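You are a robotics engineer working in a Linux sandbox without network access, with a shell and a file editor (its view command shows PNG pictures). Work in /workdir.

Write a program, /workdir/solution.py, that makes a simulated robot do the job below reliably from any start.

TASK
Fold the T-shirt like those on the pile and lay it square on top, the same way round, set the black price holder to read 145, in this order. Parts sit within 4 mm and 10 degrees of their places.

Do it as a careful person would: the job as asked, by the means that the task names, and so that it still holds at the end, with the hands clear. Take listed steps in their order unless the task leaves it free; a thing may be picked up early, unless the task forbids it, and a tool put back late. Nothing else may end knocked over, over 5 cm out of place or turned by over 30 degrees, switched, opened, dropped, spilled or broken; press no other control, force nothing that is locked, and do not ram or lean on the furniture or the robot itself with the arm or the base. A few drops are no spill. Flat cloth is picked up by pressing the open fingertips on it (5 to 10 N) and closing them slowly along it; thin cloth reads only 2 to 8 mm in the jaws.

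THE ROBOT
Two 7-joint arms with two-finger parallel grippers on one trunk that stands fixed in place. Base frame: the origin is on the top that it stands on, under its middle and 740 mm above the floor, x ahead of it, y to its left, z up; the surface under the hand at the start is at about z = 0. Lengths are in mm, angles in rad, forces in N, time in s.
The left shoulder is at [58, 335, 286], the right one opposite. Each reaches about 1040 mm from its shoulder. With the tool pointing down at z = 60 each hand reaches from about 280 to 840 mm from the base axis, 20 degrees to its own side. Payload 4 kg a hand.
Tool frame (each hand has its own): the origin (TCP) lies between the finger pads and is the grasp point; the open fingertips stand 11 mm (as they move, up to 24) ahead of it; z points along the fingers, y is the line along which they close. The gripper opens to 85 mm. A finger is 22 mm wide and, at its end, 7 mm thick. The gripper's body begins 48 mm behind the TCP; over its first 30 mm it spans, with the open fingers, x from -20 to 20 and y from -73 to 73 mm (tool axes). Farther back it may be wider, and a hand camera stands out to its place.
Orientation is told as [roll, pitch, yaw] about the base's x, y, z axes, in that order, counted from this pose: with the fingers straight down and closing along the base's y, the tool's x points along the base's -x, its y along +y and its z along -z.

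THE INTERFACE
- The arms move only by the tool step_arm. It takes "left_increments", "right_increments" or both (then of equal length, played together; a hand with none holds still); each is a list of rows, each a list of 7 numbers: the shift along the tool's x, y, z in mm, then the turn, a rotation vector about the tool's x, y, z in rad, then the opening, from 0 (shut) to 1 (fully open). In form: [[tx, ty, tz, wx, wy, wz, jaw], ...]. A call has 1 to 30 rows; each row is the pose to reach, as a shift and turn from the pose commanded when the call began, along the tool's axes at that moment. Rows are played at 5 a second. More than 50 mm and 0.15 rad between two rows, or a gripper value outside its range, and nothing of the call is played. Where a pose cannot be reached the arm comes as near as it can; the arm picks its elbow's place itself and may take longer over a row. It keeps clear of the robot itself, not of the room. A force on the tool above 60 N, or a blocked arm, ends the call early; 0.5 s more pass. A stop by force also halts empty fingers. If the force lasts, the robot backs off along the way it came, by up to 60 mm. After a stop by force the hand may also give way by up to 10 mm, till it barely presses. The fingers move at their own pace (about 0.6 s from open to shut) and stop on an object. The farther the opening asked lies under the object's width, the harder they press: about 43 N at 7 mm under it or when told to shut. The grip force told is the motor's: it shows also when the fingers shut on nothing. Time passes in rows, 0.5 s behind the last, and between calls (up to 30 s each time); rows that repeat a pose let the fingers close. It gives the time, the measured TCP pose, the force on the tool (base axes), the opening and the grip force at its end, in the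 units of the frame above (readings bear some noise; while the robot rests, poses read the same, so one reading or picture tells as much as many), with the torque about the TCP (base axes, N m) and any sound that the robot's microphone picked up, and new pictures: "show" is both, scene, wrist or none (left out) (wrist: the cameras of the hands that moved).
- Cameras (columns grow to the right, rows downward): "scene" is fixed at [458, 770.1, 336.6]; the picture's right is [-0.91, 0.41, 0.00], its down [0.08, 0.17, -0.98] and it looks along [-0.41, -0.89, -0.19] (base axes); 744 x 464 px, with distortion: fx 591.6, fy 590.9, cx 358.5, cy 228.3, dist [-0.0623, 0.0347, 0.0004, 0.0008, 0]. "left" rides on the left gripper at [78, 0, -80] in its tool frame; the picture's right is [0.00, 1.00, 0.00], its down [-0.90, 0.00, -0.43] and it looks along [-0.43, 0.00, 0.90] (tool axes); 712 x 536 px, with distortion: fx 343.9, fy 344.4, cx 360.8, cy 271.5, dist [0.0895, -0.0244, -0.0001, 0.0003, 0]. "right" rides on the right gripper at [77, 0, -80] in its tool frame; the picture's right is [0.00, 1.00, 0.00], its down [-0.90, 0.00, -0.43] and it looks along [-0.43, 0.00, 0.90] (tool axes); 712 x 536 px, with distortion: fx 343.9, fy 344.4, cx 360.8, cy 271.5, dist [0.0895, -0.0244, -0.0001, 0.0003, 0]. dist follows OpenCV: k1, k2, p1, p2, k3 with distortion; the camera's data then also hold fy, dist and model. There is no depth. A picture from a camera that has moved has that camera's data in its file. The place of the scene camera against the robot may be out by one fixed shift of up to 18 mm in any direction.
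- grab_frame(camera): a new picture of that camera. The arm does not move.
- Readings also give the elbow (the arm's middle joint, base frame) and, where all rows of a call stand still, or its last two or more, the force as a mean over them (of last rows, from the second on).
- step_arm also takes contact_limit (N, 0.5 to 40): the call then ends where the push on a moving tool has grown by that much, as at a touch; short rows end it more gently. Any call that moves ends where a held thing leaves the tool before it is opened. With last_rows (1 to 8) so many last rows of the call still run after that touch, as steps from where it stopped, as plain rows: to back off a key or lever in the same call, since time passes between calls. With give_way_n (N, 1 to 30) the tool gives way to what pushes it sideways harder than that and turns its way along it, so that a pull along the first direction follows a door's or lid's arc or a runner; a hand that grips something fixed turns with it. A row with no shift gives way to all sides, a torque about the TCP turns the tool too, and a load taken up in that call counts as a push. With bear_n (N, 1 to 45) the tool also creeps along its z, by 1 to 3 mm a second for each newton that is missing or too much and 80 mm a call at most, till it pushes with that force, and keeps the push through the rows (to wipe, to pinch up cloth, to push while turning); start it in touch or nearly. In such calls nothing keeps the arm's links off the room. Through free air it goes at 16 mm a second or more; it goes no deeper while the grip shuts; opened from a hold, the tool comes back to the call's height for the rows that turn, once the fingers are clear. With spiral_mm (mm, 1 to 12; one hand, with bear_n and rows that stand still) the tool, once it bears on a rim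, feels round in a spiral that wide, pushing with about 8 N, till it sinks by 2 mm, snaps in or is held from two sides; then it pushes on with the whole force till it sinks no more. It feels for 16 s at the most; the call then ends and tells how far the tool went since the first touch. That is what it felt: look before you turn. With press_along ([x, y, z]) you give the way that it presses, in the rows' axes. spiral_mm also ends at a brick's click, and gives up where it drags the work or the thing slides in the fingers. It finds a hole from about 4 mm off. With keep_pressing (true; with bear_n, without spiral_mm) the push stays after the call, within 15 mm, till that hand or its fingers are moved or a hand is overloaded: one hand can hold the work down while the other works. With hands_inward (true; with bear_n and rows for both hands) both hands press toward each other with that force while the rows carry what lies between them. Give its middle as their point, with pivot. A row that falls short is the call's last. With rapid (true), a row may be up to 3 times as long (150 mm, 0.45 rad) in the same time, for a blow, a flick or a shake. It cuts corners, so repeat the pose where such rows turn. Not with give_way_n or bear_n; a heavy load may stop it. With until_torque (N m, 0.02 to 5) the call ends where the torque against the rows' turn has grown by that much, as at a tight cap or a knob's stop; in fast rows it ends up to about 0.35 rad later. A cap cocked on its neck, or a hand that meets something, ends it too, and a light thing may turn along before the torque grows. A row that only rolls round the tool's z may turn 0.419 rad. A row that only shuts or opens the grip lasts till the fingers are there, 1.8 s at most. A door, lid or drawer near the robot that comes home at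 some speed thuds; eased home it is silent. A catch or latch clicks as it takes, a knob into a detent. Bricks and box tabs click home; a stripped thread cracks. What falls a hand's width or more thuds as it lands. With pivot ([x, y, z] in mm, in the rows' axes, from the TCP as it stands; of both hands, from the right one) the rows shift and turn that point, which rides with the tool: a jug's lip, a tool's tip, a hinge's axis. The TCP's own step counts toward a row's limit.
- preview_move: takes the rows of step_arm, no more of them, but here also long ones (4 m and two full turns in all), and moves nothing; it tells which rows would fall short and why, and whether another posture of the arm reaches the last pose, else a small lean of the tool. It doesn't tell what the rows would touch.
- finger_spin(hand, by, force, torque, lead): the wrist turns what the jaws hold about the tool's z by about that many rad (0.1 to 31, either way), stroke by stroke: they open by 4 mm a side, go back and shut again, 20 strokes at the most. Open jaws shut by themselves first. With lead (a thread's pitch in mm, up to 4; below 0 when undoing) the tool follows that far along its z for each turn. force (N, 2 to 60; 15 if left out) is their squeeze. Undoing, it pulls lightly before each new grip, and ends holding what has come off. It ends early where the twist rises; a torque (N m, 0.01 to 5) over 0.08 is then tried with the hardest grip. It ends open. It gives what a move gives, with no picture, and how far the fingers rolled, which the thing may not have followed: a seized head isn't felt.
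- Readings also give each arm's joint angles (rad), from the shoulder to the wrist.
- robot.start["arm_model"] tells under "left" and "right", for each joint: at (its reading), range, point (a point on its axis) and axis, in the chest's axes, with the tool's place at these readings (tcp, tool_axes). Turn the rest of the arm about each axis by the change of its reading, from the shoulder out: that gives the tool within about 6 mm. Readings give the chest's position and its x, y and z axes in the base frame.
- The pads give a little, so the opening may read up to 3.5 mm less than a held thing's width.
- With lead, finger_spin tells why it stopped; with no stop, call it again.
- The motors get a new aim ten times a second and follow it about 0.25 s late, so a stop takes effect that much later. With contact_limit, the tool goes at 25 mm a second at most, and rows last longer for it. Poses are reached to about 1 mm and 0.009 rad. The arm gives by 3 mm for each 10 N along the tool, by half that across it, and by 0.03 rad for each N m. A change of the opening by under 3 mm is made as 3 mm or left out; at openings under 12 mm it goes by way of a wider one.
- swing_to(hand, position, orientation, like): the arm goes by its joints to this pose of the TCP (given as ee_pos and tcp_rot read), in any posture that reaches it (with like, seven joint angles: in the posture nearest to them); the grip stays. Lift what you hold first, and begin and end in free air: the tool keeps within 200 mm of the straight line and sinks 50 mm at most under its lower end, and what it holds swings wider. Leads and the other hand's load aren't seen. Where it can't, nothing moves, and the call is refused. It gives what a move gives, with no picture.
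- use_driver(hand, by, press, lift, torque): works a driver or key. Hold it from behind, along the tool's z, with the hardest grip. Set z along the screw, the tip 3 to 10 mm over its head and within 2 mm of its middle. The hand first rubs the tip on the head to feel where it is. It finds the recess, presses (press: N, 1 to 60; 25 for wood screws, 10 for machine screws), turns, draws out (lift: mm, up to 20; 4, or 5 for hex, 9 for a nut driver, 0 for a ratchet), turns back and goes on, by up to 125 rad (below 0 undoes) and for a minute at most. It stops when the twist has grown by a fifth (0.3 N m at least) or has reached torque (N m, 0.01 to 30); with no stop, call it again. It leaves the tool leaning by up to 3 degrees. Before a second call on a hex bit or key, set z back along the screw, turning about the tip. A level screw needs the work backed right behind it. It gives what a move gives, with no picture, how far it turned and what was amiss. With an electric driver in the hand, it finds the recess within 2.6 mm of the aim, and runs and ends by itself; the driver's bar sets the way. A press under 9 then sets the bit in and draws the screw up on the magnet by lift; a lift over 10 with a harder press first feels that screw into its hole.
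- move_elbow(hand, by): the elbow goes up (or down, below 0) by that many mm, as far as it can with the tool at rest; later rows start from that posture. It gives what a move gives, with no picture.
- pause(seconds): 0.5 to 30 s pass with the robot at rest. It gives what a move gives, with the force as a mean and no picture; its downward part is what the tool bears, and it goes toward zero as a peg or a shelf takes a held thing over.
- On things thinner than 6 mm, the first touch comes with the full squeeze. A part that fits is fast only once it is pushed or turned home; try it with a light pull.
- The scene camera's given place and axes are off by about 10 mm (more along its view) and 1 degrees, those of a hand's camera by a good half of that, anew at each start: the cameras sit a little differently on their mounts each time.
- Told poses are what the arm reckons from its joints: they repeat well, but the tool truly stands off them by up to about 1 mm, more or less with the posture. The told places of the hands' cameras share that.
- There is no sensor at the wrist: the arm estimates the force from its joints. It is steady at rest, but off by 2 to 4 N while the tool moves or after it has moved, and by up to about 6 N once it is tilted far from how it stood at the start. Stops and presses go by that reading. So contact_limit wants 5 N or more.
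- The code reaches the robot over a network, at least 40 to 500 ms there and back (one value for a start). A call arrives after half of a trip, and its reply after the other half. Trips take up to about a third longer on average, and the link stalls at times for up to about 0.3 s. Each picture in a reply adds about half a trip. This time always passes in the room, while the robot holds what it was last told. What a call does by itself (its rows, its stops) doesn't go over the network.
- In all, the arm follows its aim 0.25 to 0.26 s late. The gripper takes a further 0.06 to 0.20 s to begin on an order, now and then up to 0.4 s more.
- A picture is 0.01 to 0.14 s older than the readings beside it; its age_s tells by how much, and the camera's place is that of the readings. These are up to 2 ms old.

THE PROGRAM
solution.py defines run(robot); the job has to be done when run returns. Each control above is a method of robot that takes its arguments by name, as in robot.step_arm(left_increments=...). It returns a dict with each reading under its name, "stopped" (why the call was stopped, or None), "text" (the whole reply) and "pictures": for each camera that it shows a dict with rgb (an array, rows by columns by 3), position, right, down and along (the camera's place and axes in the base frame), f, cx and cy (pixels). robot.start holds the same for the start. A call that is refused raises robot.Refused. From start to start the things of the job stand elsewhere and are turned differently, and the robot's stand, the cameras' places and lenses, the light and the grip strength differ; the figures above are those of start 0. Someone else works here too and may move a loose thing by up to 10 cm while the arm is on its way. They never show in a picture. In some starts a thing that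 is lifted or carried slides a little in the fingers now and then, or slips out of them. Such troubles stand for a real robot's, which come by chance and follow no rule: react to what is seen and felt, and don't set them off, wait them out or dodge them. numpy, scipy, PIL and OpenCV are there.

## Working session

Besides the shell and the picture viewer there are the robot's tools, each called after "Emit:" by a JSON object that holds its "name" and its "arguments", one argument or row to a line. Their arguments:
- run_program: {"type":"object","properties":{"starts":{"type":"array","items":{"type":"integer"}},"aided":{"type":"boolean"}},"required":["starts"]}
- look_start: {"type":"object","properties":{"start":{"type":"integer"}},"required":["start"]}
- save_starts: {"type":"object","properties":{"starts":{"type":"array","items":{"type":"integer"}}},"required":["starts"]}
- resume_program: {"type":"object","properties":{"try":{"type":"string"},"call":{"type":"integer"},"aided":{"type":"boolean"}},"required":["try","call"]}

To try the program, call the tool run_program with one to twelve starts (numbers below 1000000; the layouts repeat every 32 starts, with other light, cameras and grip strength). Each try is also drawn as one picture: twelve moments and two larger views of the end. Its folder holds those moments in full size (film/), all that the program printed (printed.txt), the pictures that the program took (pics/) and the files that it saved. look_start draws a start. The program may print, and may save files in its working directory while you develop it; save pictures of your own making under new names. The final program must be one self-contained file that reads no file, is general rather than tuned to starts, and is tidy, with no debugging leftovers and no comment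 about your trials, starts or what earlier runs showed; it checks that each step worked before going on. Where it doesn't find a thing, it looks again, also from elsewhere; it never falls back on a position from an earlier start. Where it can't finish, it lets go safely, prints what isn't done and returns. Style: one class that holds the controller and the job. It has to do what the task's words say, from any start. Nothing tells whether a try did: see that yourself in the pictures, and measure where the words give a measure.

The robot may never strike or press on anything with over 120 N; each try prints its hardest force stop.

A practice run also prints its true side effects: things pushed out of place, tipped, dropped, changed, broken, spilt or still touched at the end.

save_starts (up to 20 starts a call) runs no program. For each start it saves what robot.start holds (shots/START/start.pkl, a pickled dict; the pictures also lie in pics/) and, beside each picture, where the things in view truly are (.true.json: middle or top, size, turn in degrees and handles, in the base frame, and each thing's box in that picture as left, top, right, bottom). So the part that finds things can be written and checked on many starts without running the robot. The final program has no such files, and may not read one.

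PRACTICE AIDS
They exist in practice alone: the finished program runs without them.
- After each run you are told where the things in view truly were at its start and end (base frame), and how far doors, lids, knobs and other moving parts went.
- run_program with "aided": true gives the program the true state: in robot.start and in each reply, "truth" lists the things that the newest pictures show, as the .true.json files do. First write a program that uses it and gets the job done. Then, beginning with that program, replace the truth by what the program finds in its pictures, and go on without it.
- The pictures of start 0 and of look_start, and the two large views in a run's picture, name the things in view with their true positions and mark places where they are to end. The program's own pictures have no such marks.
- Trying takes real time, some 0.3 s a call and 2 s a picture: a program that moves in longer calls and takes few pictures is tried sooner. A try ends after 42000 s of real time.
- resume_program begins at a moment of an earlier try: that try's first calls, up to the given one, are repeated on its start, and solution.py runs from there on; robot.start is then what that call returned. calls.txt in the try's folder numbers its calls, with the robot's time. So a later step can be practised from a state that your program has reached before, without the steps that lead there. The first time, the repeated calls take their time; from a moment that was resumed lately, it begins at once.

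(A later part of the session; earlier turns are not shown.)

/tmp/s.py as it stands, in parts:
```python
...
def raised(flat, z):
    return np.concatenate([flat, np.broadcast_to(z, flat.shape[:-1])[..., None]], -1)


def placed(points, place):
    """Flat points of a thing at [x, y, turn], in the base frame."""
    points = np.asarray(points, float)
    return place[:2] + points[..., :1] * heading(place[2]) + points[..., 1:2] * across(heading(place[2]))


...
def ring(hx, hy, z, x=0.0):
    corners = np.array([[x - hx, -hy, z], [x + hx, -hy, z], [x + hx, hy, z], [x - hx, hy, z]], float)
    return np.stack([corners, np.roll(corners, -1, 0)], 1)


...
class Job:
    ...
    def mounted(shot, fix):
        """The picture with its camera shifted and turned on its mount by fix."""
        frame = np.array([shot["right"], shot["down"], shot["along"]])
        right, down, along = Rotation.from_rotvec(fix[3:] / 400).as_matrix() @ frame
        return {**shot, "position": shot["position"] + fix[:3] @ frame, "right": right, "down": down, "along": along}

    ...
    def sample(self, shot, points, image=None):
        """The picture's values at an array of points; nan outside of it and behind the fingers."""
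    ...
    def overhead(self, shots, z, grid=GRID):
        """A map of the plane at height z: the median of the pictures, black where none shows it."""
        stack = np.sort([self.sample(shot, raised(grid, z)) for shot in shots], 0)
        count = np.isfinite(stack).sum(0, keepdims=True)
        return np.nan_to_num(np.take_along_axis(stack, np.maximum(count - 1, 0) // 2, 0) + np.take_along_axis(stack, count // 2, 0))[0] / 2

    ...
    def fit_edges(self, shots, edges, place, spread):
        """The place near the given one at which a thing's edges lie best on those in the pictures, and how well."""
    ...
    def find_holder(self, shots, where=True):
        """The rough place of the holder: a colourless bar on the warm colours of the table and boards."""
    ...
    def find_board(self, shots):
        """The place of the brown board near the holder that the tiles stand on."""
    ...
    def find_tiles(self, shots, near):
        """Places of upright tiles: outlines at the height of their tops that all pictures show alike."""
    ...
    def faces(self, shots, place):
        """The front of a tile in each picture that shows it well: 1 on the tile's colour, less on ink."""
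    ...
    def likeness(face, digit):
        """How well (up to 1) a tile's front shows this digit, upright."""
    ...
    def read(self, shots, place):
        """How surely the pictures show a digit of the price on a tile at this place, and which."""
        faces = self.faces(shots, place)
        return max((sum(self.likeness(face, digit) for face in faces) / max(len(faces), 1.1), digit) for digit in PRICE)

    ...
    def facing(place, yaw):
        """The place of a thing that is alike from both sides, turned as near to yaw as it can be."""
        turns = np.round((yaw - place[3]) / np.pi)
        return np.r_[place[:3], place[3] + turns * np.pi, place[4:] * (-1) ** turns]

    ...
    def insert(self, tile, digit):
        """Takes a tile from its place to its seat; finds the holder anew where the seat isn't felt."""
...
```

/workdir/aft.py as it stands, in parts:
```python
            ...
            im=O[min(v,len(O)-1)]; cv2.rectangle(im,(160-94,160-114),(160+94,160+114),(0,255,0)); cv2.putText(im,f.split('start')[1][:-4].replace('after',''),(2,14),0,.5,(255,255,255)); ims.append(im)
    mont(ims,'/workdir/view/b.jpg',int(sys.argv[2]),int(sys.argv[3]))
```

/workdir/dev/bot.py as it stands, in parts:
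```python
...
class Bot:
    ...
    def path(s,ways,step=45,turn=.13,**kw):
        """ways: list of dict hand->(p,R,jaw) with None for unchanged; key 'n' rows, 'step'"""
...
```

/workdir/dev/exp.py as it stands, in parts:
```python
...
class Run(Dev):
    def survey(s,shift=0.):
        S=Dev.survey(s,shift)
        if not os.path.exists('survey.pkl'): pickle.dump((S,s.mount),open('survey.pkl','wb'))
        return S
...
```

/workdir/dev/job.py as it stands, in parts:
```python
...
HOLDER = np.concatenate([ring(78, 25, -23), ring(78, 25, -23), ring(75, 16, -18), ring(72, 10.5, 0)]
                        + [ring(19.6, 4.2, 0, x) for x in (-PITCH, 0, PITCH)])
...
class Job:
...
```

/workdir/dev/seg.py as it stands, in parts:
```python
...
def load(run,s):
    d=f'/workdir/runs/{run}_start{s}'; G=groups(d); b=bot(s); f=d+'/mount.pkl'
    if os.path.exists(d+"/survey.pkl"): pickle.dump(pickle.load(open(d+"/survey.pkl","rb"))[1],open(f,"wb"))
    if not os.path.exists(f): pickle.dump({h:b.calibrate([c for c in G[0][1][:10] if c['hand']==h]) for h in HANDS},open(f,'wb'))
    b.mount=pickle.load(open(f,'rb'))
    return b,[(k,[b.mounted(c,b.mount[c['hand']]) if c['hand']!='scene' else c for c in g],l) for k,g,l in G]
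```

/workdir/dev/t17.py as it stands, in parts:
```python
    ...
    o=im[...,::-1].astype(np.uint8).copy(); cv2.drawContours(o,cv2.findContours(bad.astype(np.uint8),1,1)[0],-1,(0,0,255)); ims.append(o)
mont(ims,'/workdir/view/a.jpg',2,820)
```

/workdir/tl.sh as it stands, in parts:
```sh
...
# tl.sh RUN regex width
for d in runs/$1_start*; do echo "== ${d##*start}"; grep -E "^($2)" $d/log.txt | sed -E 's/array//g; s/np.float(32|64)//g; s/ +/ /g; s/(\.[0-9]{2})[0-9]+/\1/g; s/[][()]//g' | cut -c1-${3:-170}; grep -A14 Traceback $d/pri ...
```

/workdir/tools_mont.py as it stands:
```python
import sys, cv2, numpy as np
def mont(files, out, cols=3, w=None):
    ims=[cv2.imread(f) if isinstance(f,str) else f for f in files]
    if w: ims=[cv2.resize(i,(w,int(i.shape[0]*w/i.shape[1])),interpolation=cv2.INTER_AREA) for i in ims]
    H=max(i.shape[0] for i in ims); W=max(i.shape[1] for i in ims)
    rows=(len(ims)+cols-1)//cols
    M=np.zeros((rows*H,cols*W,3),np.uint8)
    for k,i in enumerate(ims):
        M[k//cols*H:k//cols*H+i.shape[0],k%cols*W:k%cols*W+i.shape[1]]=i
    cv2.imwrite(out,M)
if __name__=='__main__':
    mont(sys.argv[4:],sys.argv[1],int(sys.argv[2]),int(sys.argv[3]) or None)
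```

View /workdir/runs/048_start218/film.png

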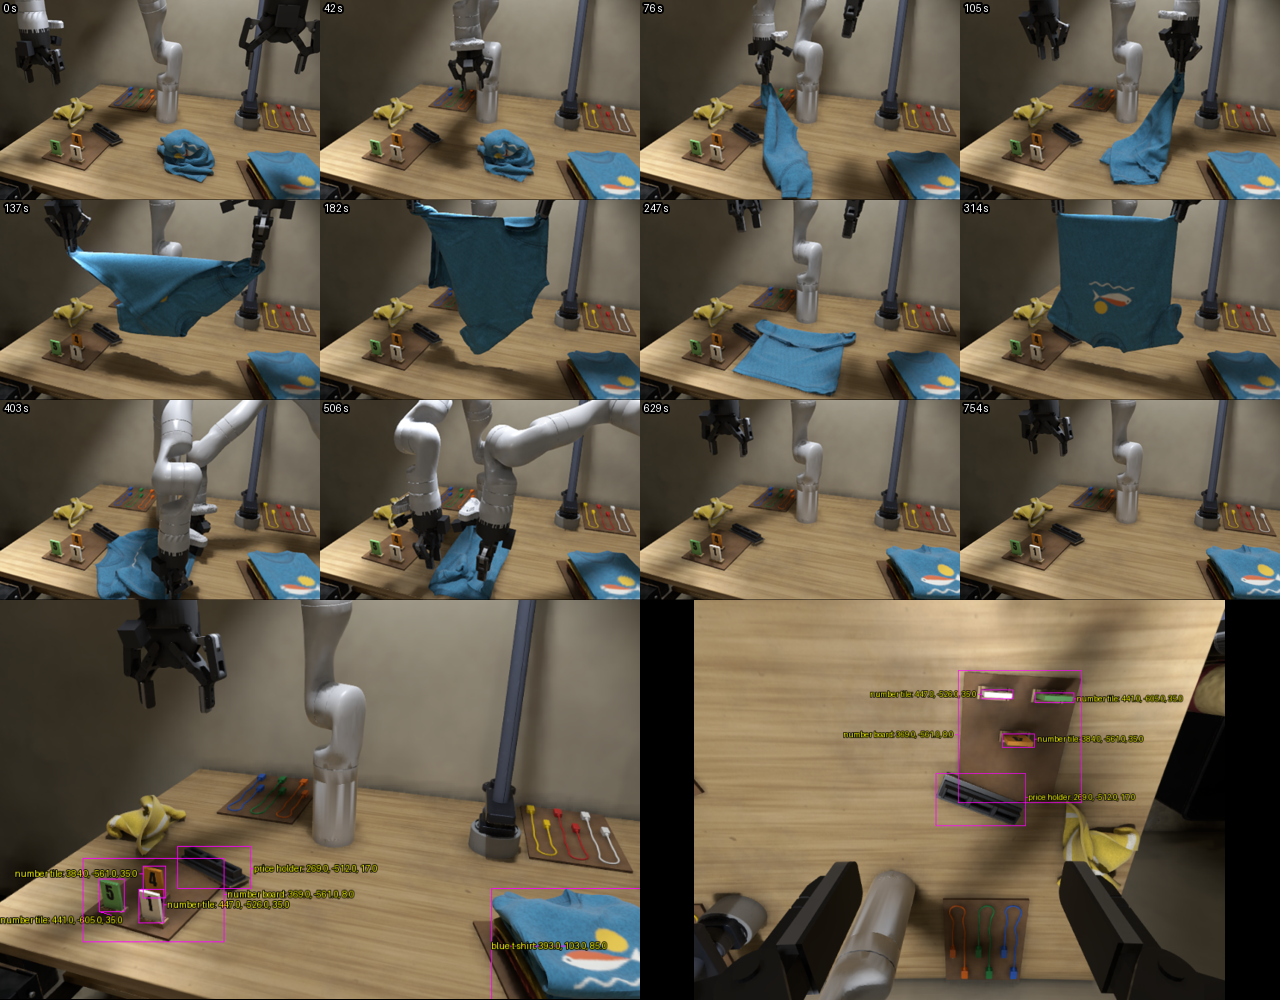

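```bash
cd /workdir && sed -n '/^SHORT  *\[ 0.13/,$p' runs/048_start192/log.txt | head -0; grep -n "INHAND" runs/048_start192/log.txt; awk '/^TILES/{c++} c>=2 && c<=3' runs/048_start192/log.txt | grep -v grab | cut -c1-210 | sed -n '1,22p;50,66p'; echo; sed -n '/^MISFIT/,$p' runs/048_start200/log.txt | grep -vE "^\[" | sed -E 's/array//g; s/np.float(32|64)//g; s/ +/ /g; s/(\.[0-9]{2})[0-9]+/\1/g; s/[][()]//g' | grep -v READ | cut -c1-150 | head -50
```

```text
238:INHAND [ 0.2  0.4 26.9] -2.0 2 6.0
292:INHAND [ 0.5  0.1 41.1] -2.0 2 6.0
TILES {'5': array([ 65.93, 198.21,  64.25,   4.69,   0.  ,  -0.  ]), '1': array([ 64.96, 118.28,  64.48,   4.7 ,  -0.  ,  -0.  ])}
[238] step t=611.3 T=4221 l[392,479,329][0.0,-0.0,-0.0]F[0,0,1]g85.2 r[65,118,108][1.56,0.0,0.0]F[0,0,1]g25.2  
[239] swin t=613.7 T=4222 r[65,118,109][1.56,-0.0,-0.0]F[2,0,2]g25.2  
[240] step t=614.6 T=4223 r[65,119,76][1.56,0.0,0.01]F[1,1,1]g25.2  
[241] step t=616.9 T=4225 r[65,118,38][1.56,0.0,-0.0]F[1,1,2]g25.2  
[242] step t=618.2 T=4226 r[65,118,39][1.56,0.0,-0.0]F[1,1,2]g6.0  
[243] step t=619.3 T=4227 r[66,118,59][1.56,-0.01,-0.0]F[2,3,-1]g6.0  
[244] step t=620.5 T=4229 r[65,118,119][1.56,0.0,0.0]F[1,1,0]g6.0  
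[245] step t=624.0 T=4232 r[162,93,91][3.1,0.02,-0.01]F[1,0,0]g6.0  
INHAND [ 0.5  0.1 41.1] -2.0 2 6.0
[246] step t=626.1 T=4235 r[161,93,65][3.1,0.02,-0.01]F[2,0,2]g6.0 stopped in row 7 (right hand): the force on the tool changed by as much as was asked; the commanded pose now lies on the row's line, as far alo
SHORT [ 0.13 -0.44 15.72]
[247] step t=627.7 T=4236 r[161,93,65][3.1,0.02,-0.01]F[1,0,2]g14.0  
[248] step t=628.8 T=4237 r[162,94,80][3.11,0.03,-0.0]F[1,0,0]g14.0  
[249] step t=629.9 T=4237 r[162,94,80][3.11,0.03,-0.0]F[1,0,0]g0.0  
[250] step t=631.1 T=4238 r[162,94,80][3.11,0.03,-0.0]F[1,0,0]g20.8  
[251] step t=632.0 T=4239 r[163,92,120][3.11,0.03,-0.0]F[2,1,0]g20.8  
[252] step t=633.2 T=4240 l[392,479,329][0.0,-0.0,-0.0]F[0,0,1]g85.2 r[234,90,110][3.1,-0.0,-0.0]F[1,0,1]g84.8  
[253] swin t=635.2 T=4241 r[234,90,111][3.1,-0.0,0.0]F[0,0,0]g84.8  
[255] step t=638.8 T=4244 l[392,479,329][0.0,-0.0,-0.0]F[0,0,1]g85.2 r[208,67,111][1.54,0.01,0.0]F[2,0,0]g84.8  
[257] step t=642.4 T=4247 l[392,479,329][0.0,-0.0,-0.0]F[0,0,1]g85.2 r[184,92,110][-0.04,0.0,-0.01]F[1,1,1]g84.8  
[258] swin t=645.5 T=4249 r[184,92,111][-0.04,-0.01,-0.0]F[2,0,1]g84.8  
[295] swin t=718.2 T=4316 r[209,67,111][1.54,-0.0,0.0]F[1,1,1]g85.2  
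[297] step t=721.8 T=4319 l[392,479,329][0.0,-0.0,-0.0]F[0,0,1]g85.2 r[185,91,111][-0.03,0.01,0.0]F[1,0,1]g85.2  
[299] step t=725.7 T=4322 l[392,479,329][0.0,-0.0,-0.0]F[0,0,1]g85.2 r[226,116,109][-1.6,0.0,-0.2]F[1,0,1]g85.2  
[300] swin t=728.4 T=4324 r[227,116,109][-1.61,0.0,-0.2]F[1,-1,1]g85.2  
HOLDER (array([209.66,  91.42,  32.21,   3.11,  -0.03,  -0.01]), np.float64(0.5499182233155917))
[302] step t=732.8 T=4330 l[392,479,329][0.0,-0.0,-0.0]F[0,0,1]g85.2 r[173,138,188][-1.54,-0.15,-0.19]F[2,1,2]g85.2  
[304] step t=736.7 T=4334 l[392,479,329][0.0,-0.0,-0.0]F[0,0,1]g85.2 r[163,160,189][0.03,-0.15,-0.0]F[2,0,2]g85.2  
[306] step t=740.7 T=4337 l[392,479,329][0.0,-0.0,-0.0]F[0,0,1]g85.2 r[171,179,186][1.6,-0.15,0.2]F[1,0,1]g85.2  
[307] swin t=743.4 T=4339 r[172,179,187][1.6,-0.16,0.2]F[2,0,2]g85.2  
[309] step t=747.4 T=4343 l[392,479,329][0.0,-0.0,-0.0]F[0,0,1]g85.2 r[122,158,189][3.17,-0.15,-0.01]F[1,1,0]g85.2  
[311] step t=753.5 T=4351 l[392,479,329][0.0,-0.0,-0.0]F[0,0,1]g85.2 r[-17,203,129][4.11,-0.19,-0.0]F[0,0,1]g85.2  
[312] swin t=755.6 T=4352 r[-17,204,130][4.12,-0.2,0.0]F[2,0,0]g85.2  
[314] step t=758.3 T=4355 l[392,479,329][0.0,-0.0,-0.0]F[0,0,1]g85.2 r[-15,201,130][3.1,-0.2,-0.01]F[2,1,0]g85.2  
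[316] step t=761.1 T=4358 l[392,479,329][0.0,-0.0,-0.0]F[0,0,1]g85.2 r[-17,196,130][2.12,-0.2,0.0]F[1,0,1]g85.2  
READ [(np.float32(0.86), '5', [66.0, 198.0]), (np.float32(-0.0), '4', [66.0, 198.0])]

MISFIT -17.5 -7.5 -18.32 -8. -14. -9. -9. -8.94
HOLDER  258.8 , -500.53, 32.36, 0.6 , -0.02, -0.02, 0.60
TILES {'4':  343.39, -558.6 , 63.53, 1.64, 0. , -0. , '1':  400.21, -513.89, 63.18, 1.68, 0. , -0.01}
INHAND -1.5 -0.5 27.4 34.0 2 6.1
SHORT -0.19 0.02 14.66
SPIRAL 3.51 1.94 2.05
HOLDER  237.75, -493.78, 32.18, 0.53, -0.02, -0.02, 0.57
TILES {'1':  388. , -515.22, 63.2 , 1.64, -0. , -0.01}
INHAND  0.9 0.4 26.7 31.0 2 6.1
SHORT -0.41 -0.77 14.31
SPIRAL -0.94 -6.28 16.03
SPIRAL  3.37 -5.36 1.71
HOLDER  221.33, -500.62, 32.72, 0.54, -0.02, -0.03, 0.56
TILES {}
HOLDER  222.1 , -500.42, 32.65, 0.54, -0.02, -0.02, 0.56
SEATED {'1': 0.27, '4', '4': 0.02, '5', '5': 0.08, '5'}
HOLDER  221.32, -500.64, 33.16, 0.54, -0.03, -0.03, 0.55
TILES {}
HOLDER  221.04, -501.08, 34.08, 0.54, -0.02, -0.02, 0.55
SEATED {'1': 0.28, '4', '4': 0.01, '5', '5': 0.06, '5'}
HOLDER  222.02, -500.23, 33.4 , 0.54, -0.02, -0.03, 0.56
TILES {}
HOLDER  221.16, -500.79, 32.63, 0.54, -0.03, -0.03, 0.57
SEATED {'1': 0.29, '4', '4': 0.01, '5', '5': 0.05, '5'}
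HOLDER  221.07, -500.81, 32.47, 0.54, -0.02, -0.03, 0.57
TILES {}
HOLDER  220.89, -500.97, 33.84, 0.54, -0.03, -0.02, 0.54
SEATED {'1': 0.28, '4', '4': 0.00, '5', '5': 0.05, '5'}
HOLDER  220.78, -501.17, 34.21, 0.54, -0.03, -0.03, 0.56
TILES {}
HOLDER  220.78, -501.24, 34.34, 0.54, -0.03, -0.02, 0.55
SEATED {'1': 0.29, '4', '4': 0.00, '5', '5': -0.01, '5'}
PRICE False 850 10208
Not done: the holder does not read 145
```

View /workdir/runs/048_start200/film.png

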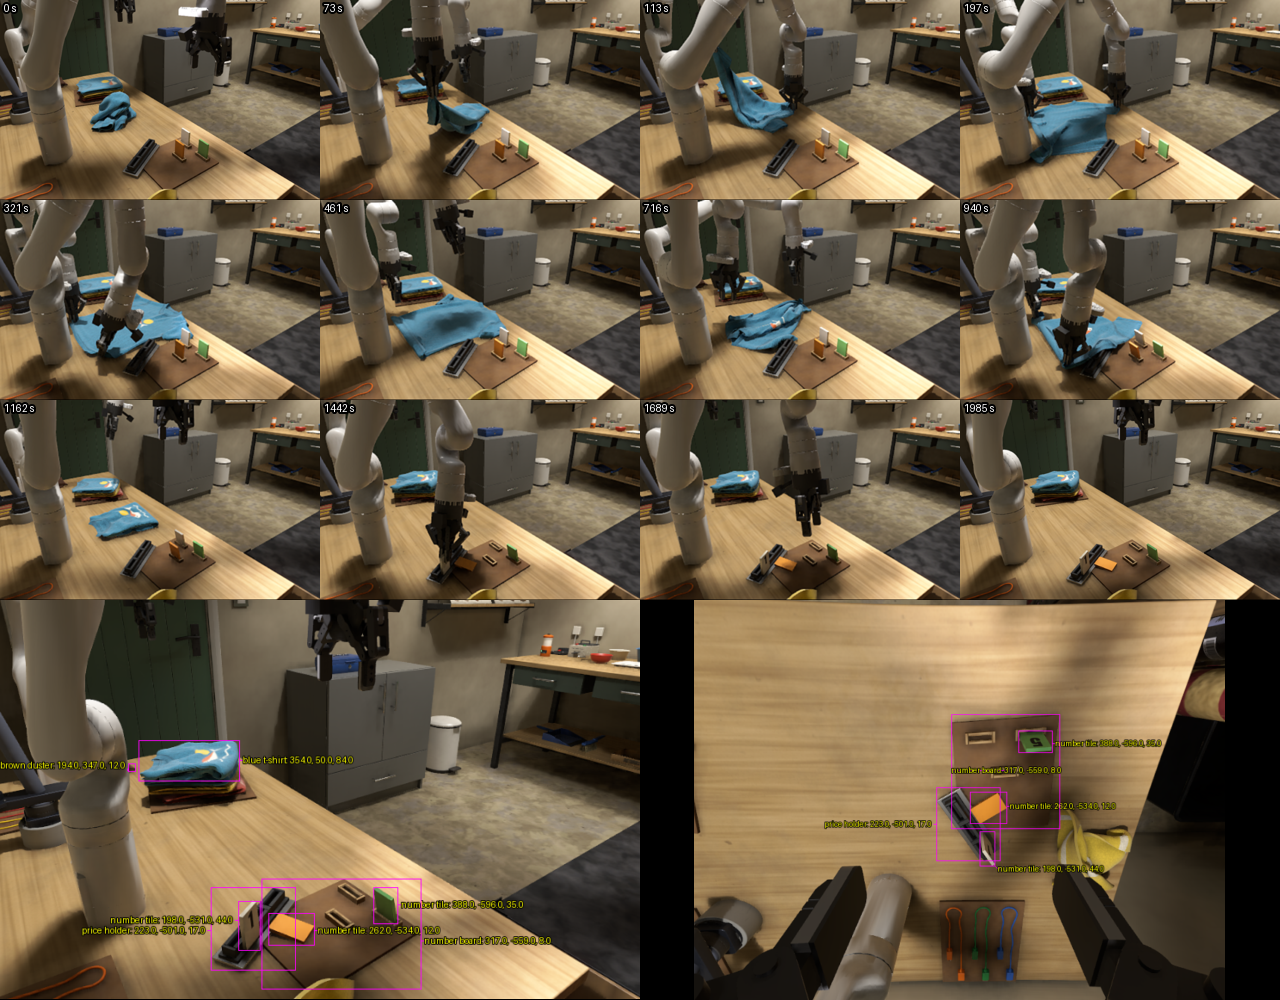

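```bash
cd /workdir && cat > dev/track.py <<'E'
import sys,glob,pickle,numpy as np
last={}
for f in sorted(glob.glob(f'/workdir/runs/{sys.argv[1]}/m*.pkl'),key=lambda f:int(f.split('/m')[-1].split('_')[0])):
    c,T,now=pickle.load(open(f,'rb'))
    for t in T or []:
        if t['name'] in('price holder','number board','shirt board') or t['name']=='folded t-shirt':
            k=t['name']+(str(int(t['centre'][2]//20)) if 'fold' in t['name'] else ''); v=np.r_[t['centre'][:2],t['yaw']]
            if k not in last or abs(v-last[k]).max()>2.5: print(f.split('/')[-1],k,v); last[k]=v
E
python3 dev/track.py 048_start200; sed -n '/^MISFIT/,$p' runs/048_start200/log.txt | grep -v grab | awk '/^TILES/{c++} c>=1 && c<=2' | cut -c1-190 | sed -E 's/l\[3[0-9]+,4[0-9]+,3[0-9]+\][^ ]* //' | head -32; echo; awk '/^TILES/{c++} c==3' runs/048_start192/log.txt | cut -c1-250 | head -8
```

```text
m002_left.pkl price holder [ 272. -499. -148.]
m002_left.pkl folded t-shirt2 [358.  62.  76.]
m002_left.pkl folded t-shirt1 [362.  61.  77.]
m002_left.pkl folded t-shirt0 [356.  71.  75.]
m002_left.pkl shirt board [357.  64.  76.]
m005_left.pkl number board [ 351. -562.   91.]
m148_left.pkl number board [ 352. -557.   94.]
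m286_left.pkl price holder [ 260. -500. -145.]
m286_left.pkl folded t-shirt2 [341.  62.  56.]
m286_left.pkl folded t-shirt1 [346.  60.  58.]
m286_left.pkl number board [ 343. -557.   95.]
m487_right.pkl price holder [ 239. -494. -150.]
m487_right.pkl number board [ 329. -558.   93.]
m544_right.pkl price holder [ 223. -501. -149.]
m544_right.pkl number board [ 317. -559.   94.]
TILES {'4': array([ 343.39, -558.6 ,   63.53,    1.64,    0.  ,   -0.  ]), '1': array([ 400.21, -513.89,   63.18,    1.68,    0.  ,   -0.01])}
[466] step t=1295.7 T=9581 r[344,-558,107][-1.51,-0.0,0.01]F[1,-2,1]g24.8  
[467] step t=1296.5 T=9582 r[343,-559,75][-1.51,-0.0,-0.0]F[1,-1,2]g24.8  
[468] step t=1298.7 T=9583 r[344,-559,37][-1.5,0.01,0.01]F[0,-2,1]g24.8  
[469] step t=1299.9 T=9585 r[345,-559,38][-1.5,0.01,0.01]F[2,-1,2]g6.1  
[470] step t=1300.8 T=9586 r[343,-558,58][-1.5,-0.01,0.01]F[0,-2,-1]g6.1  
[471] step t=1301.8 T=9587 r[343,-558,117][-1.5,0.0,-0.0]F[1,-2,0]g6.1  
[472] step t=1304.4 T=9589 r[257,-500,90][-2.55,-0.02,0.02]F[1,-2,1]g6.1  
INHAND [-1.5 -0.5 27.4] 34.0 2 6.1
[473] step t=1306.5 T=9591 r[258,-500,63][-2.54,-0.02,0.02]F[0,-1,2]g6.1 stopped in row 8 (right hand): the force on the tool changed by as much as was asked; the commanded pose now lies on 
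SHORT [-0.19  0.02 14.66]
[474] step t=1308.0 T=9592 r[258,-500,63][-2.54,-0.02,0.02]F[0,-1,1]g14.1  
[475] step t=1309.0 T=9593 r[257,-501,79][-2.54,-0.02,0.02]F[0,-2,1]g14.1  
[476] step t=1310.0 T=9594 r[257,-501,79][-2.54,-0.03,0.02]F[1,0,0]g6.1  
[477] step t=1311.0 T=9595 r[257,-501,79][-2.54,-0.03,0.02]F[1,0,0]g14.1  
[478] step t=1312.0 T=9596 r[258,-500,64][-2.54,-0.02,0.02]F[1,-1,3]g14.1  
[479] step t=1313.1 T=9597 r[258,-500,64][-2.54,-0.02,0.02]F[1,-1,3]g6.1  
[480] step t=1320.7 T=9606 r[262,-499,50][-2.54,-0.02,0.01]F[0,-1,2]g6.1 stopped in row 3 (right hand): it sank and bears again, or is held from two sides; the commanded pose is now the meas
SPIRAL [3.51 1.94 2.05]
[481] step t=1321.7 T=9607 r[262,-499,50][-2.54,-0.02,0.01]F[1,-1,1]g14.1  
[482] step t=1322.9 T=9608 r[262,-498,79][-2.54,-0.02,0.01]F[0,0,1]g14.1  
[483] step t=1323.9 T=9609 r[261,-499,79][-2.54,-0.02,0.0]F[0,-2,2]g0.0  
[484] step t=1325.0 T=9610 r[261,-499,79][-2.54,-0.02,0.0]F[0,-2,2]g20.8  
[485] step t=1325.8 T=9610 r[260,-498,119][-2.54,-0.02,0.01]F[1,-1,-1]g20.8  
[486] step t=1327.1 T=9611 r[279,-486,110][-2.54,-0.0,-0.01]F[0,-1,1]g85.1  
[488] step t=1330.5 T=9614 r[245,-481,111][-0.98,-0.0,-0.0]F[2,-1,0]g85.1  
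[490] step t=1333.8 T=9617 r[238,-514,111][0.6,0.0,-0.0]F[0,0,1]g85.1  
[492] step t=1337.5 T=9620 r[286,-512,109][2.17,0.0,0.2]F[0,-2,0]g85.1  
HOLDER (array([ 237.75, -493.78,   32.18,    0.53,   -0.02,   -0.02]), np.float64(0.5774247384875415))
[494] step t=1342.1 T=9626 r[332,-570,191][1.65,-0.15,-0.0]F[-1,-1,0]g85.1  
[496] step t=1345.5 T=9629 r[355,-588,188][0.07,-0.15,-0.0]F[0,-1,1]g85.1  
[498] step t=1348.8 T=9631 r[336,-611,190][-1.49,-0.15,-0.0]F[2,0,2]g85.1  

TILES {'5': array([ 65.88, 198.1 ,  64.09,   4.69,   0.  ,   0.  ])}
[286] step t=705.1 T=4305 l[392,479,329][0.0,-0.0,-0.0]F[0,0,1]g85.2 r[39,200,115][2.37,0.07,0.0]F[1,1,1]g41.5  right hand out of reach, approached as far as the arm can: row 18 (row 18: the arm would meet the other arm; short by 4.0 mm and 0.122 rad
[287] step t=706.7 T=4307 r[39,200,115][2.37,0.07,0.0]F[1,1,1]g25.5  right hand out of reach, approached as far as the arm can: row 1 (row 1: the arm would meet the other arm; short by 6.0 mm and 0.105 rad)
[288] step t=707.5 T=4307 r[39,200,115][2.37,0.07,0.0]F[1,1,1]g25.5  right hand out of reach, approached as far as the arm can: row 1 (row 1: the arm would meet the other arm; short by 5.0 mm and 0.052 rad)
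[289] step t=708.4 T=4308 r[39,200,115][2.37,0.07,0.0]F[1,1,1]g25.5  
[290] step t=709.3 T=4309 r[39,200,115][2.37,0.07,0.0]F[1,1,1]g25.5  right hand out of reach, approached as far as the arm can: row 1 (row 1: the arm would meet the other arm; short by 8.0 mm and 0.105 rad)
[291] step t=710.2 T=4309 r[39,200,115][2.37,0.07,0.0]F[1,1,1]g25.5  right hand out of reach, approached as far as the arm can: row 1 (row 1: the arm would meet the other arm; short by 4.0 mm and 0.105 rad)
[292] step t=712.3 T=4311 l[392,479,329][0.0,-0.0,-0.0]F[0,0,1]g85.2 r[235,91,111][3.12,-0.0,-0.0]F[2,0,0]g85.2  
```

```bash
cd /workdir && for d in runs/048_start*; do echo "${d##*start}" $(grep -E "^(INHAND|SHORT|SPIRAL|SEATED)" $d/log.txt | head -12 | sed -E 's/array//g; s/np.float(32|64)//g; s/ +/ /g; s/(\.[0-9]{2})[0-9]+/\1/g; s/[][()]//g; s/INHAND/I/; s/SHORT/S/' | cut -c1-60| tr '\n' ';'); done; grep READ runs/048_start200/log.txt | head -3 | sed -E 's/np.float(32|64)//g'; cd dev; cat > t20.py <<'E'
import glob
from rig import *
job.note=lambda *a:None
class R: pass
r=R(); r.start=pickle.load(open('/workdir/shots/1/start.pkl','rb')); print(r.start['arm_model']['right']['range'])
def samples():
  for f in sorted(glob.glob('/workdir/runs/0*/survey.pkl')):
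    T=[t for g in sorted(glob.glob(f[:-10]+'m0[01]*.pkl'))[:10] for t in pickle.load(open(g,'rb'))[1] or []]
    H=[t for t in T if t['name']=='price holder']; B=[t for t in T if t['name']=='number board']
    if H: yield f.split('/')[-2],pickle.load(open(f,'rb'))[0],H[0],B[0] if B else None
if __name__=='__main__':
  for n,S,H,B in samples():
    b=Job(r); b.holder=b.find_holder(S); e=np.linalg.norm(b.holder[:2]-H['centre'][:2]); b.holder[:2]=H['centre'][:2]; bd=b.find_board(S)
    t0=time.time(); q=b.fit_edges(S,HOLDER,np.r_[H['centre'][:2],31,np.radians(H['yaw']),0,0],[3,3,2,.04,.03,.05])[1]
    print(n,round(e),round(np.linalg.norm(bd[:2]-B['centre'][:2])) if B else None,round(q,2),round(time.time()-t0,1),end=' | ')
E
python3 t20.py
```

```text
192 I 0.2 0.4 26.9 -2.0 2 6.0;S 0.41 0.42 0.83;I 0.5 0.1 41.1 -2.0 2 6.0;S 0.13 -0.44 15.72;
193
195 I 0.2 -0.8 27.6 -96.0 3 6.0;S -0.43 -0.72 -0.23;I -0.9 -0.8 29.3 -96.0 3 6.0;S -0.98 0.36 0.81;I -1. -0.1 26.5 -96.0 3 6.0;S -0.05 -0.04 -1.49;SEATED {'1': 0.91, '1', '4': 0.74, '4', '5': 0.86, '5'};
200 I -1.5 -0.5 27.4 34.0 2 6.1;S -0.19 0.02 14.66;SPIRAL 3.51 1.94 2.05;I 0.9 0.4 26.7 31.0 2 6.1;S -0.41 -0.77 14.31;SPIRAL -0.94 -6.28 16.03;SPIRAL 3.37 -5.36 1.71;SEATED {'1': 0.27, '4', '4': 0.02, '5', '5': 0.08, '5'};SEATED {'1': 0.28, '4', '4': 0.01, '5', '5': 0.06, '5'};SEATED {'1': 0.29, '4', '4': 0.01, '5', '5': 0.05, '5'};SEATED {'1': 0.28, '4', '4': 0.00, '5', '5': 0.05, '5'};SEATED {'1': 0.29, '4', '4': 0.00, '5', '5': -0.01, '5'};
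203 I 0.2 -0.3 27.8 51.0 3 5.9;S -0.63 -0.48 -0.23;I 0.8 -0.2 27.6 51.0 3 5.9;S 0.63 -0.08 0.36;I 1.3 -1.2 27.4 52.0 4 5.9;S -0.38 0.43 -1.23;SEATED {'1': 0.82, '1', '4': 0.74, '4', '5': 0.84, '5'};
207 I 0.1 -0.1 27.7 139.0 4 6.1;S 0.47 0.25 0.58;I -0.2 -0.2 27.8 139.0 4 6.1;S -0.01 0.11 0.2 ;I 1.1 0. 26.7 139.0 3 6.1;S 0.31 -0.52 -0.1 ;SEATED {'1': 0.86, '1', '4': 0.75, '4', '5': 0.84, '5'};
210 I -0.8 0.8 28.1 138.0 3 6.1;S 0.11 0.27 1.19;I -1.4 -0.2 29.6 138.0 4 6.1;S -0.37 -0.02 0.55;I -2.3 0.2 27. 139.0 3 6.1;S 0.27 0.27 0.53;SEATED {'1': 0.89, '1', '4': 0.77, '4', '5': 0.87, '5'};
212 I -0.2 0.1 27.3 163.0 4 5.9;S -0.53 0.05 -0.1 ;I 2. 0.4 28.2 164.0 5 5.9;S -0.33 0.58 0.55;I 1.5 0.2 26. 163.0 5 5.9;S 0.23 -0.5 -0.68;SEATED {'1': 0.90, '1', '4': 0.70, '4', '5': 0.84, '5'};
214 I -0.4 0.2 27.5 136.0 3 6.0;S 0.19 -0.52 -0.22;I 0.6 0.1 27.9 136.0 3 6.0;S 0.91 0.21 -0.16;I 0.7 0.1 28.6 136.0 3 6.0;S 0.02 0.49 0.59;SEATED {'1': 0.90, '1', '4': 0.72, '4', '5': 0.62, '5'};
217 I 0.2 -0. 27.7 131.0 4 6.0;S -0.01 0.3 0.41;I -0.2 0.6 28. 130.0 4 6.0;S -0.05 -0.39 0.41;I -0.4 0.4 27.2 131.0 4 6.0;S 0.18 -0.62 0.15;SEATED {'1': 0.91, '1', '4': 0.73, '4', '5': 0.88, '5'};
218
221 I -0.6 -0.3 27. 128.0 4 6.0;S 0.05 0.41 0.05;I 0.8 -0.3 27.7 128.0 4 6.0;S 0.36 0.28 1.08;I 0.5 -0.6 25.8 128.0 3 6.0;S 0.34 -0.38 -0.8 ;SEATED {'1': 0.78, '1', '4': 0.71, '4', '5': 0.75, '5'};
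READ [((0.59), '5', [343.0, -559.0]), ((0.26), '4', [406.0, -595.0]), ((0.25), '4', [343.0, -559.0]), ((0.2), '4', [400.0, -514.0]), (0.0, '5', [406.0, -595.0])]
READ [((0.82), '1', [400.0, -514.0]), ((0.66), '4', [343.0, -559.0]), ((0.55), '5', [406.0, -595.0]), ((0.26), '4', [406.0, -595.0]), ((0.25), '4', [343.0, -559.0])]
READ [((0.37), '4', [244.0, -672.0]), ((0.31), '4', [244.0, -672.0]), ((0.12), '4', [388.0, -515.0]), ((0.11), '5', [392.0, -596.0]), (0.0, '5', [392.0, -596.0])]
[[-3.05433, 3.05433], [-2.19911, 2.19911], [-3.05433, 3.05433], [0.03491, 2.53073], [-3.05433, 3.05433], [-2.04204, 2.04204], [-3.05433, 3.05433]]
030_start1 3 4 0.35 1.6 | 030_start13 1 3 0.34 1.7 | 030_start19 4 5 0.27 1.6 | 030_start21 2 2 0.36 1.6 | 030_start24 1 1 0.36 1.5 | 030_start3 3 4 0.37 1.6 | 031_start13 1 4 0.35 1.6 | 031_start2 3 2 0.35 1.6 | 031_start24 1 1 0.36 1.6 | 031_start4 6 4 0.33 1.7 | 031_start7 4 4 0.33 1.6 | 031_start9 3 2 0.31 1.6 | 033_start13 1 4 0.34 1.6 | 033_start19 4 5 0.28 1.7 | 033_start2 3 3 0.35 1.6 | 033_start24 1 1 0.36 1.6 | 033_start4 4 2 0.33 1.6 | 033_start5 2 3 0.36 1.7 | 033_start7 4 4 0.33 1.6 | 033_start9 4 3 0.31 1.6 | 034_start9 4 None 0.31 1.6 | 035_start9 4 None 0.31 1.6 | 036_start9 4 None 0.31 1.7 | 037_start9 4 None 0.31 1.7 | 038_start9 4 None 0.31 1.6 | 039_start9 4 None 0.31 1.6 | 040_start9 4 None 0.31 1.6 | 041_start9 4 None 0.31 1.7 | 042_start9 4 3 0.31 1.6 | 044_start128 3 9 0.34 1.6 | 044_start131 3 4 0.4 1.6 | 044_start136 5 3 0.33 1.6 | 044_start138 2 3 0.37 1.6 | 044_start143 4 3 0.37 1.6 | 044_start149 2 5 0.35 1.7 | 045_start9 3 15 0.31 1.6 | 046_start9 3 15 0.31 1.6 | 047_start160 3 7 0.33 1.6 | 047_start161 5 6 0.35 1.6 | 047_start166 1 57 0.35 1.6 | 047_start168 6 8 0.33 1.6 | 047_start170 2 4 0.37 1.6 | 047_start171 4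 14 0.31 1.6 | 047_start172 4 5 0.35 1.6 | 047_start174 2 4 0.33 1.6 | 047_start175 2 2 0.37 1.7 | 047_start176 2 12 0.32 1.7 | 047_start177 2 19 0.29 1.6 | 047_start181 2 7 0.33 1.7 | 048_start192 1 4 0.33 1.6 | 048_start193 2 16 0.34 1.7 | 048_start195 2 5 0.37 1.7 | 048_start200 2 33 0.34 1.7 | 048_start203 4 45 0.29 1.6 | 048_start207 2 31 0.37 1.6 | 048_start210 6 3 0.32 1.7 | 048_start212 4 35 0.36 1.6 | 048_start214 5 3 0.31 1.8 | 048_start217 3 3 0.39 1.7 | 048_start218 1034 4 0.33 1.7 | 048_start221 4 1 0.32 1.6 | 
```

```bash
cd /workdir/dev && cat > t21.py <<'E'
from t20 import *
sys.path.insert(0,'..')
from tools_mont import mont
ims=[]
for n in ('048_start218','048_start200','048_start203','047_start166'):
    S,M=pickle.load(open(f'/workdir/runs/{n}/survey.pkl','rb')); b=Job(r); print(n,M)
    im=b.overhead(S,14.)[...,::-1].astype(np.uint8).copy(); b.holder=b.find_holder(S); bd=b.find_board(S)
    for p,h in((b.holder,(78,25)),(bd,(85,100))):
        q=placed(ring(*h,0)[:,0,:2],p[[0,1,3]]); cv2.polylines(im,[np.c_[(q[:,1]+820)/2,(q[:,0]+80)/2].astype(np.int32)],True,(0,0,255))
    ims.append(im)
mont(ims,'/workdir/view/a.jpg',2,820)
# close-ups in 200
L=open('/workdir/runs/048_start200/log.txt').read().split('\n'); i=[k for k,l in enumerate(L) if l.startswith('TILES')][0]
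N=[int(l[1:l.index(']')]) for l in L[:i] if ' grab ' in l][-10:]
mont([pickle.load(open(glob.glob(f'/workdir/runs/048_start200/m{k:03d}_*.pkl')[0],'rb'))[0]['rgb'][:400,100:620,::-1].copy() for k in N[2:]],'/workdir/view/b.jpg',4,450); print(N)
E
python3 t21.py
```

```text
[[-3.05433, 3.05433], [-2.19911, 2.19911], [-3.05433, 3.05433], [0.03491, 2.53073], [-3.05433, 3.05433], [-2.04204, 2.04204], [-3.05433, 3.05433]]
048_start218 {'left': array([ 0.47, -3.58,  2.74, -2.02, -2.95, -4.49]), 'right': array([ 0.11, -1.02,  4.65,  0.43, -1.93, -0.91])}
048_start200 {'left': array([ 2.21,  2.75, -7.73, -2.63,  1.24, -0.85]), 'right': array([ 0.62, -3.72, -2.66, -1.99, -4.33, -2.07])}
048_start203 {'left': array([-3.52, -0.27, -1.09, -4.22,  0.59,  0.05]), 'right': array([ 2.14,  2.73, -2.03, -1.1 ,  2.38, -1.1 ])}
047_start166 {'left': array([ 3.22, -2.28, -0.53,  2.07, -1.15, -3.34]), 'right': array([-2.15, -0.86, -5.84,  0.19, -2.28,  4.22])}
[443, 445, 447, 450, 452, 456, 458, 460, 463, 465]
```

View /workdir/view/a.jpg

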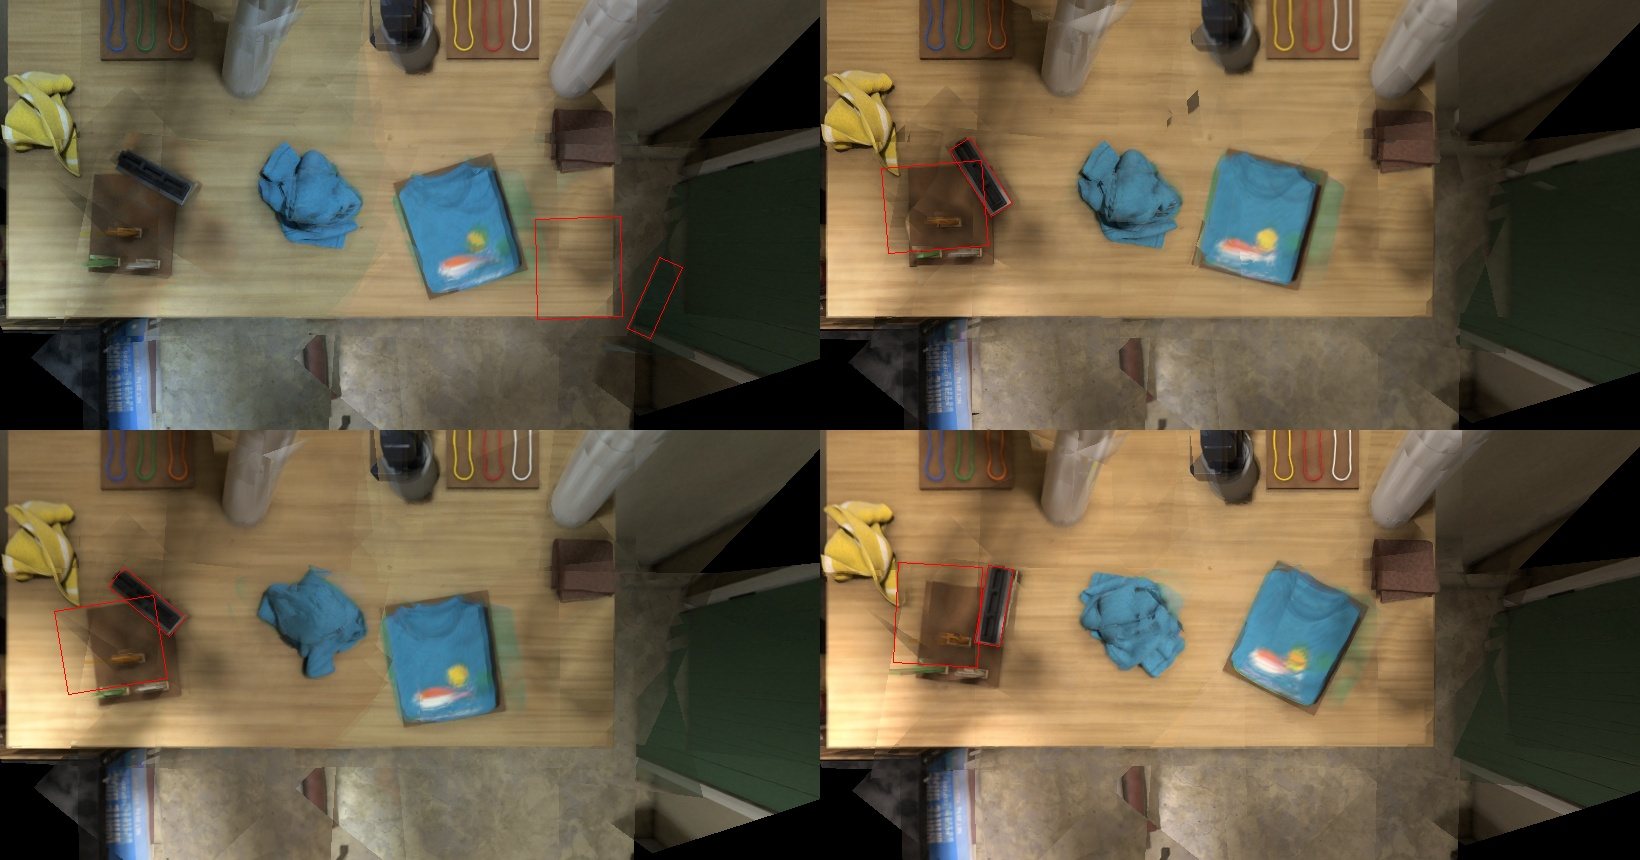

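View /workdir/view/b.jpg

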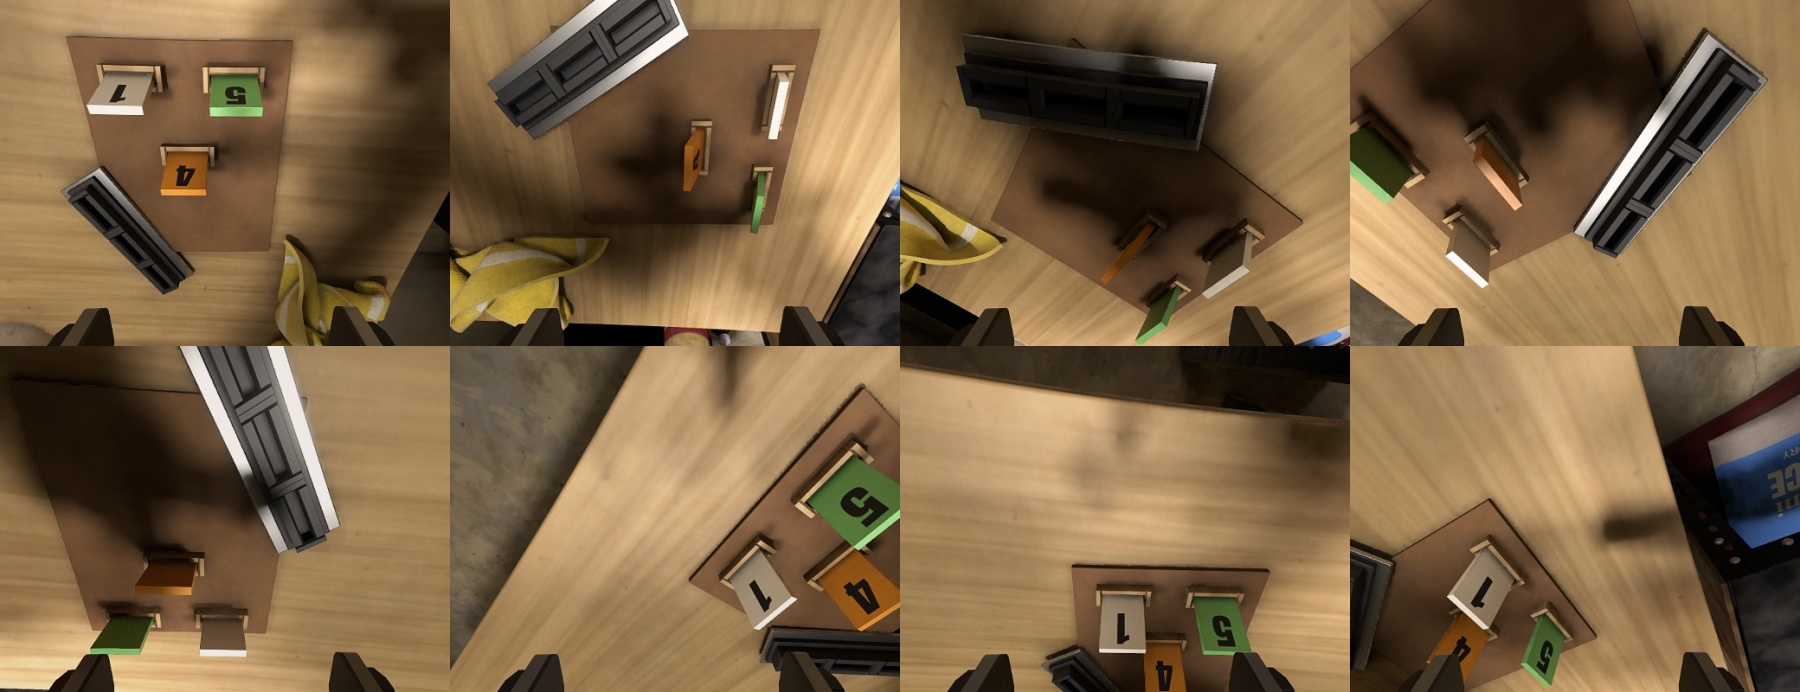

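```bash
cd /workdir/dev && cat > t22.py <<'E'
from t20 import *
sys.path.insert(0,'..')
from tools_mont import mont
def relative(b,S,z):
    maps=np.log(np.array([b.sample(s,raised(GRID,z)) for s in S])+8)
    table=(abs(GRID-[320,-200])<[220,600]).all(-1)
    maps-=np.nanmedian(maps[:,table],1)[:,None,None]
    st=np.sort(maps,0); n=np.isfinite(st).sum(0,keepdims=True)
    return np.take_along_axis(st,(2*n)//3,0)[0]
if __name__=='__main__':
  ims=[]
  for n in ('048_start218','048_start200','048_start192','047_start166'):
    S,M=pickle.load(open(f'/workdir/runs/{n}/survey.pkl','rb')); b=Job(r); m=relative(b,S,8.)
    ims+=[np.clip(np.exp(np.nan_to_num(m,nan=-9))*170,0,255).astype(np.uint8)[...,::-1].copy(),cv2.cvtColor(np.clip(np.nan_to_num(m[...,2]-m[...,0])*200+100,0,255).astype(np.uint8),cv2.COLOR_GRAY2BGR)]
  mont(ims,'/workdir/view/a.jpg',2,700)
  d='/workdir/runs/048_start200/'; M=pickle.load(open(d+'survey.pkl','rb'))[1]
  P=[pickle.load(open(glob.glob(d+f'm{k:03d}_*.pkl')[0],'rb')) for k in [443, 445, 447, 450, 452, 456, 458, 460, 463, 465]]
  S=[b.mounted(p[0],M['right']) for p in P]; T=[t for t in P[2][1] if t['name']=='number tile']; print([(t['centre'],t['yaw'],t['tilt']) for t in T])
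  pl=b.find_tiles(S[:4],np.array([343,-557.])); print(np.array(pl)); ims=[]
  for p in pl[:3]:
    p=b.facing(p,1.6); F=b.faces(S,p); print([[round(float(b.likeness(f,g)),2) for g in PRICE] for f in F]); ims+=[cv2.cvtColor((f*255).astype(np.uint8),cv2.COLOR_GRAY2BGR) for f in F]+[np.zeros((74,60,3),np.uint8)]*(5-len(F))
  mont(ims,'/workdir/view/b.jpg',15,90)
E
python3 t22.py
```

```text
[[-3.05433, 3.05433], [-2.19911, 2.19911], [-3.05433, 3.05433], [0.03491, 2.53073], [-3.05433, 3.05433], [-2.04204, 2.04204], [-3.05433, 3.05433]]
[([408.0, -513.0, 35.0], 94.0, 14), ([351.0, -558.0, 35.0], 94.0, 14), ([414.0, -594.0, 35.0], 94.0, 14)]
[[ 400.21 -513.89   63.18    1.68    0.     -0.01]
 [ 343.39 -558.6    63.53    1.64    0.     -0.  ]
 [ 406.06 -594.8    62.87    1.64   -0.     -0.01]
 [ 296.81 -498.18   63.64    0.6    -0.      0.  ]
 [ 262.22 -526.73   61.06    0.2    -0.      0.  ]
 [ 230.94 -697.84   60.45    1.46    0.     -0.  ]]
[[0.83, 0.66, 0.6], [0.88, 0.68, 0.62], [0.77, 0.62, 0.57]]
[[0.62, 0.64, 0.65], [0.6, 0.65, 0.66], [0.62, 0.69, 0.6]]
[[0.43, 0.52, 0.65], [0.44, 0.53, 0.45]]
```

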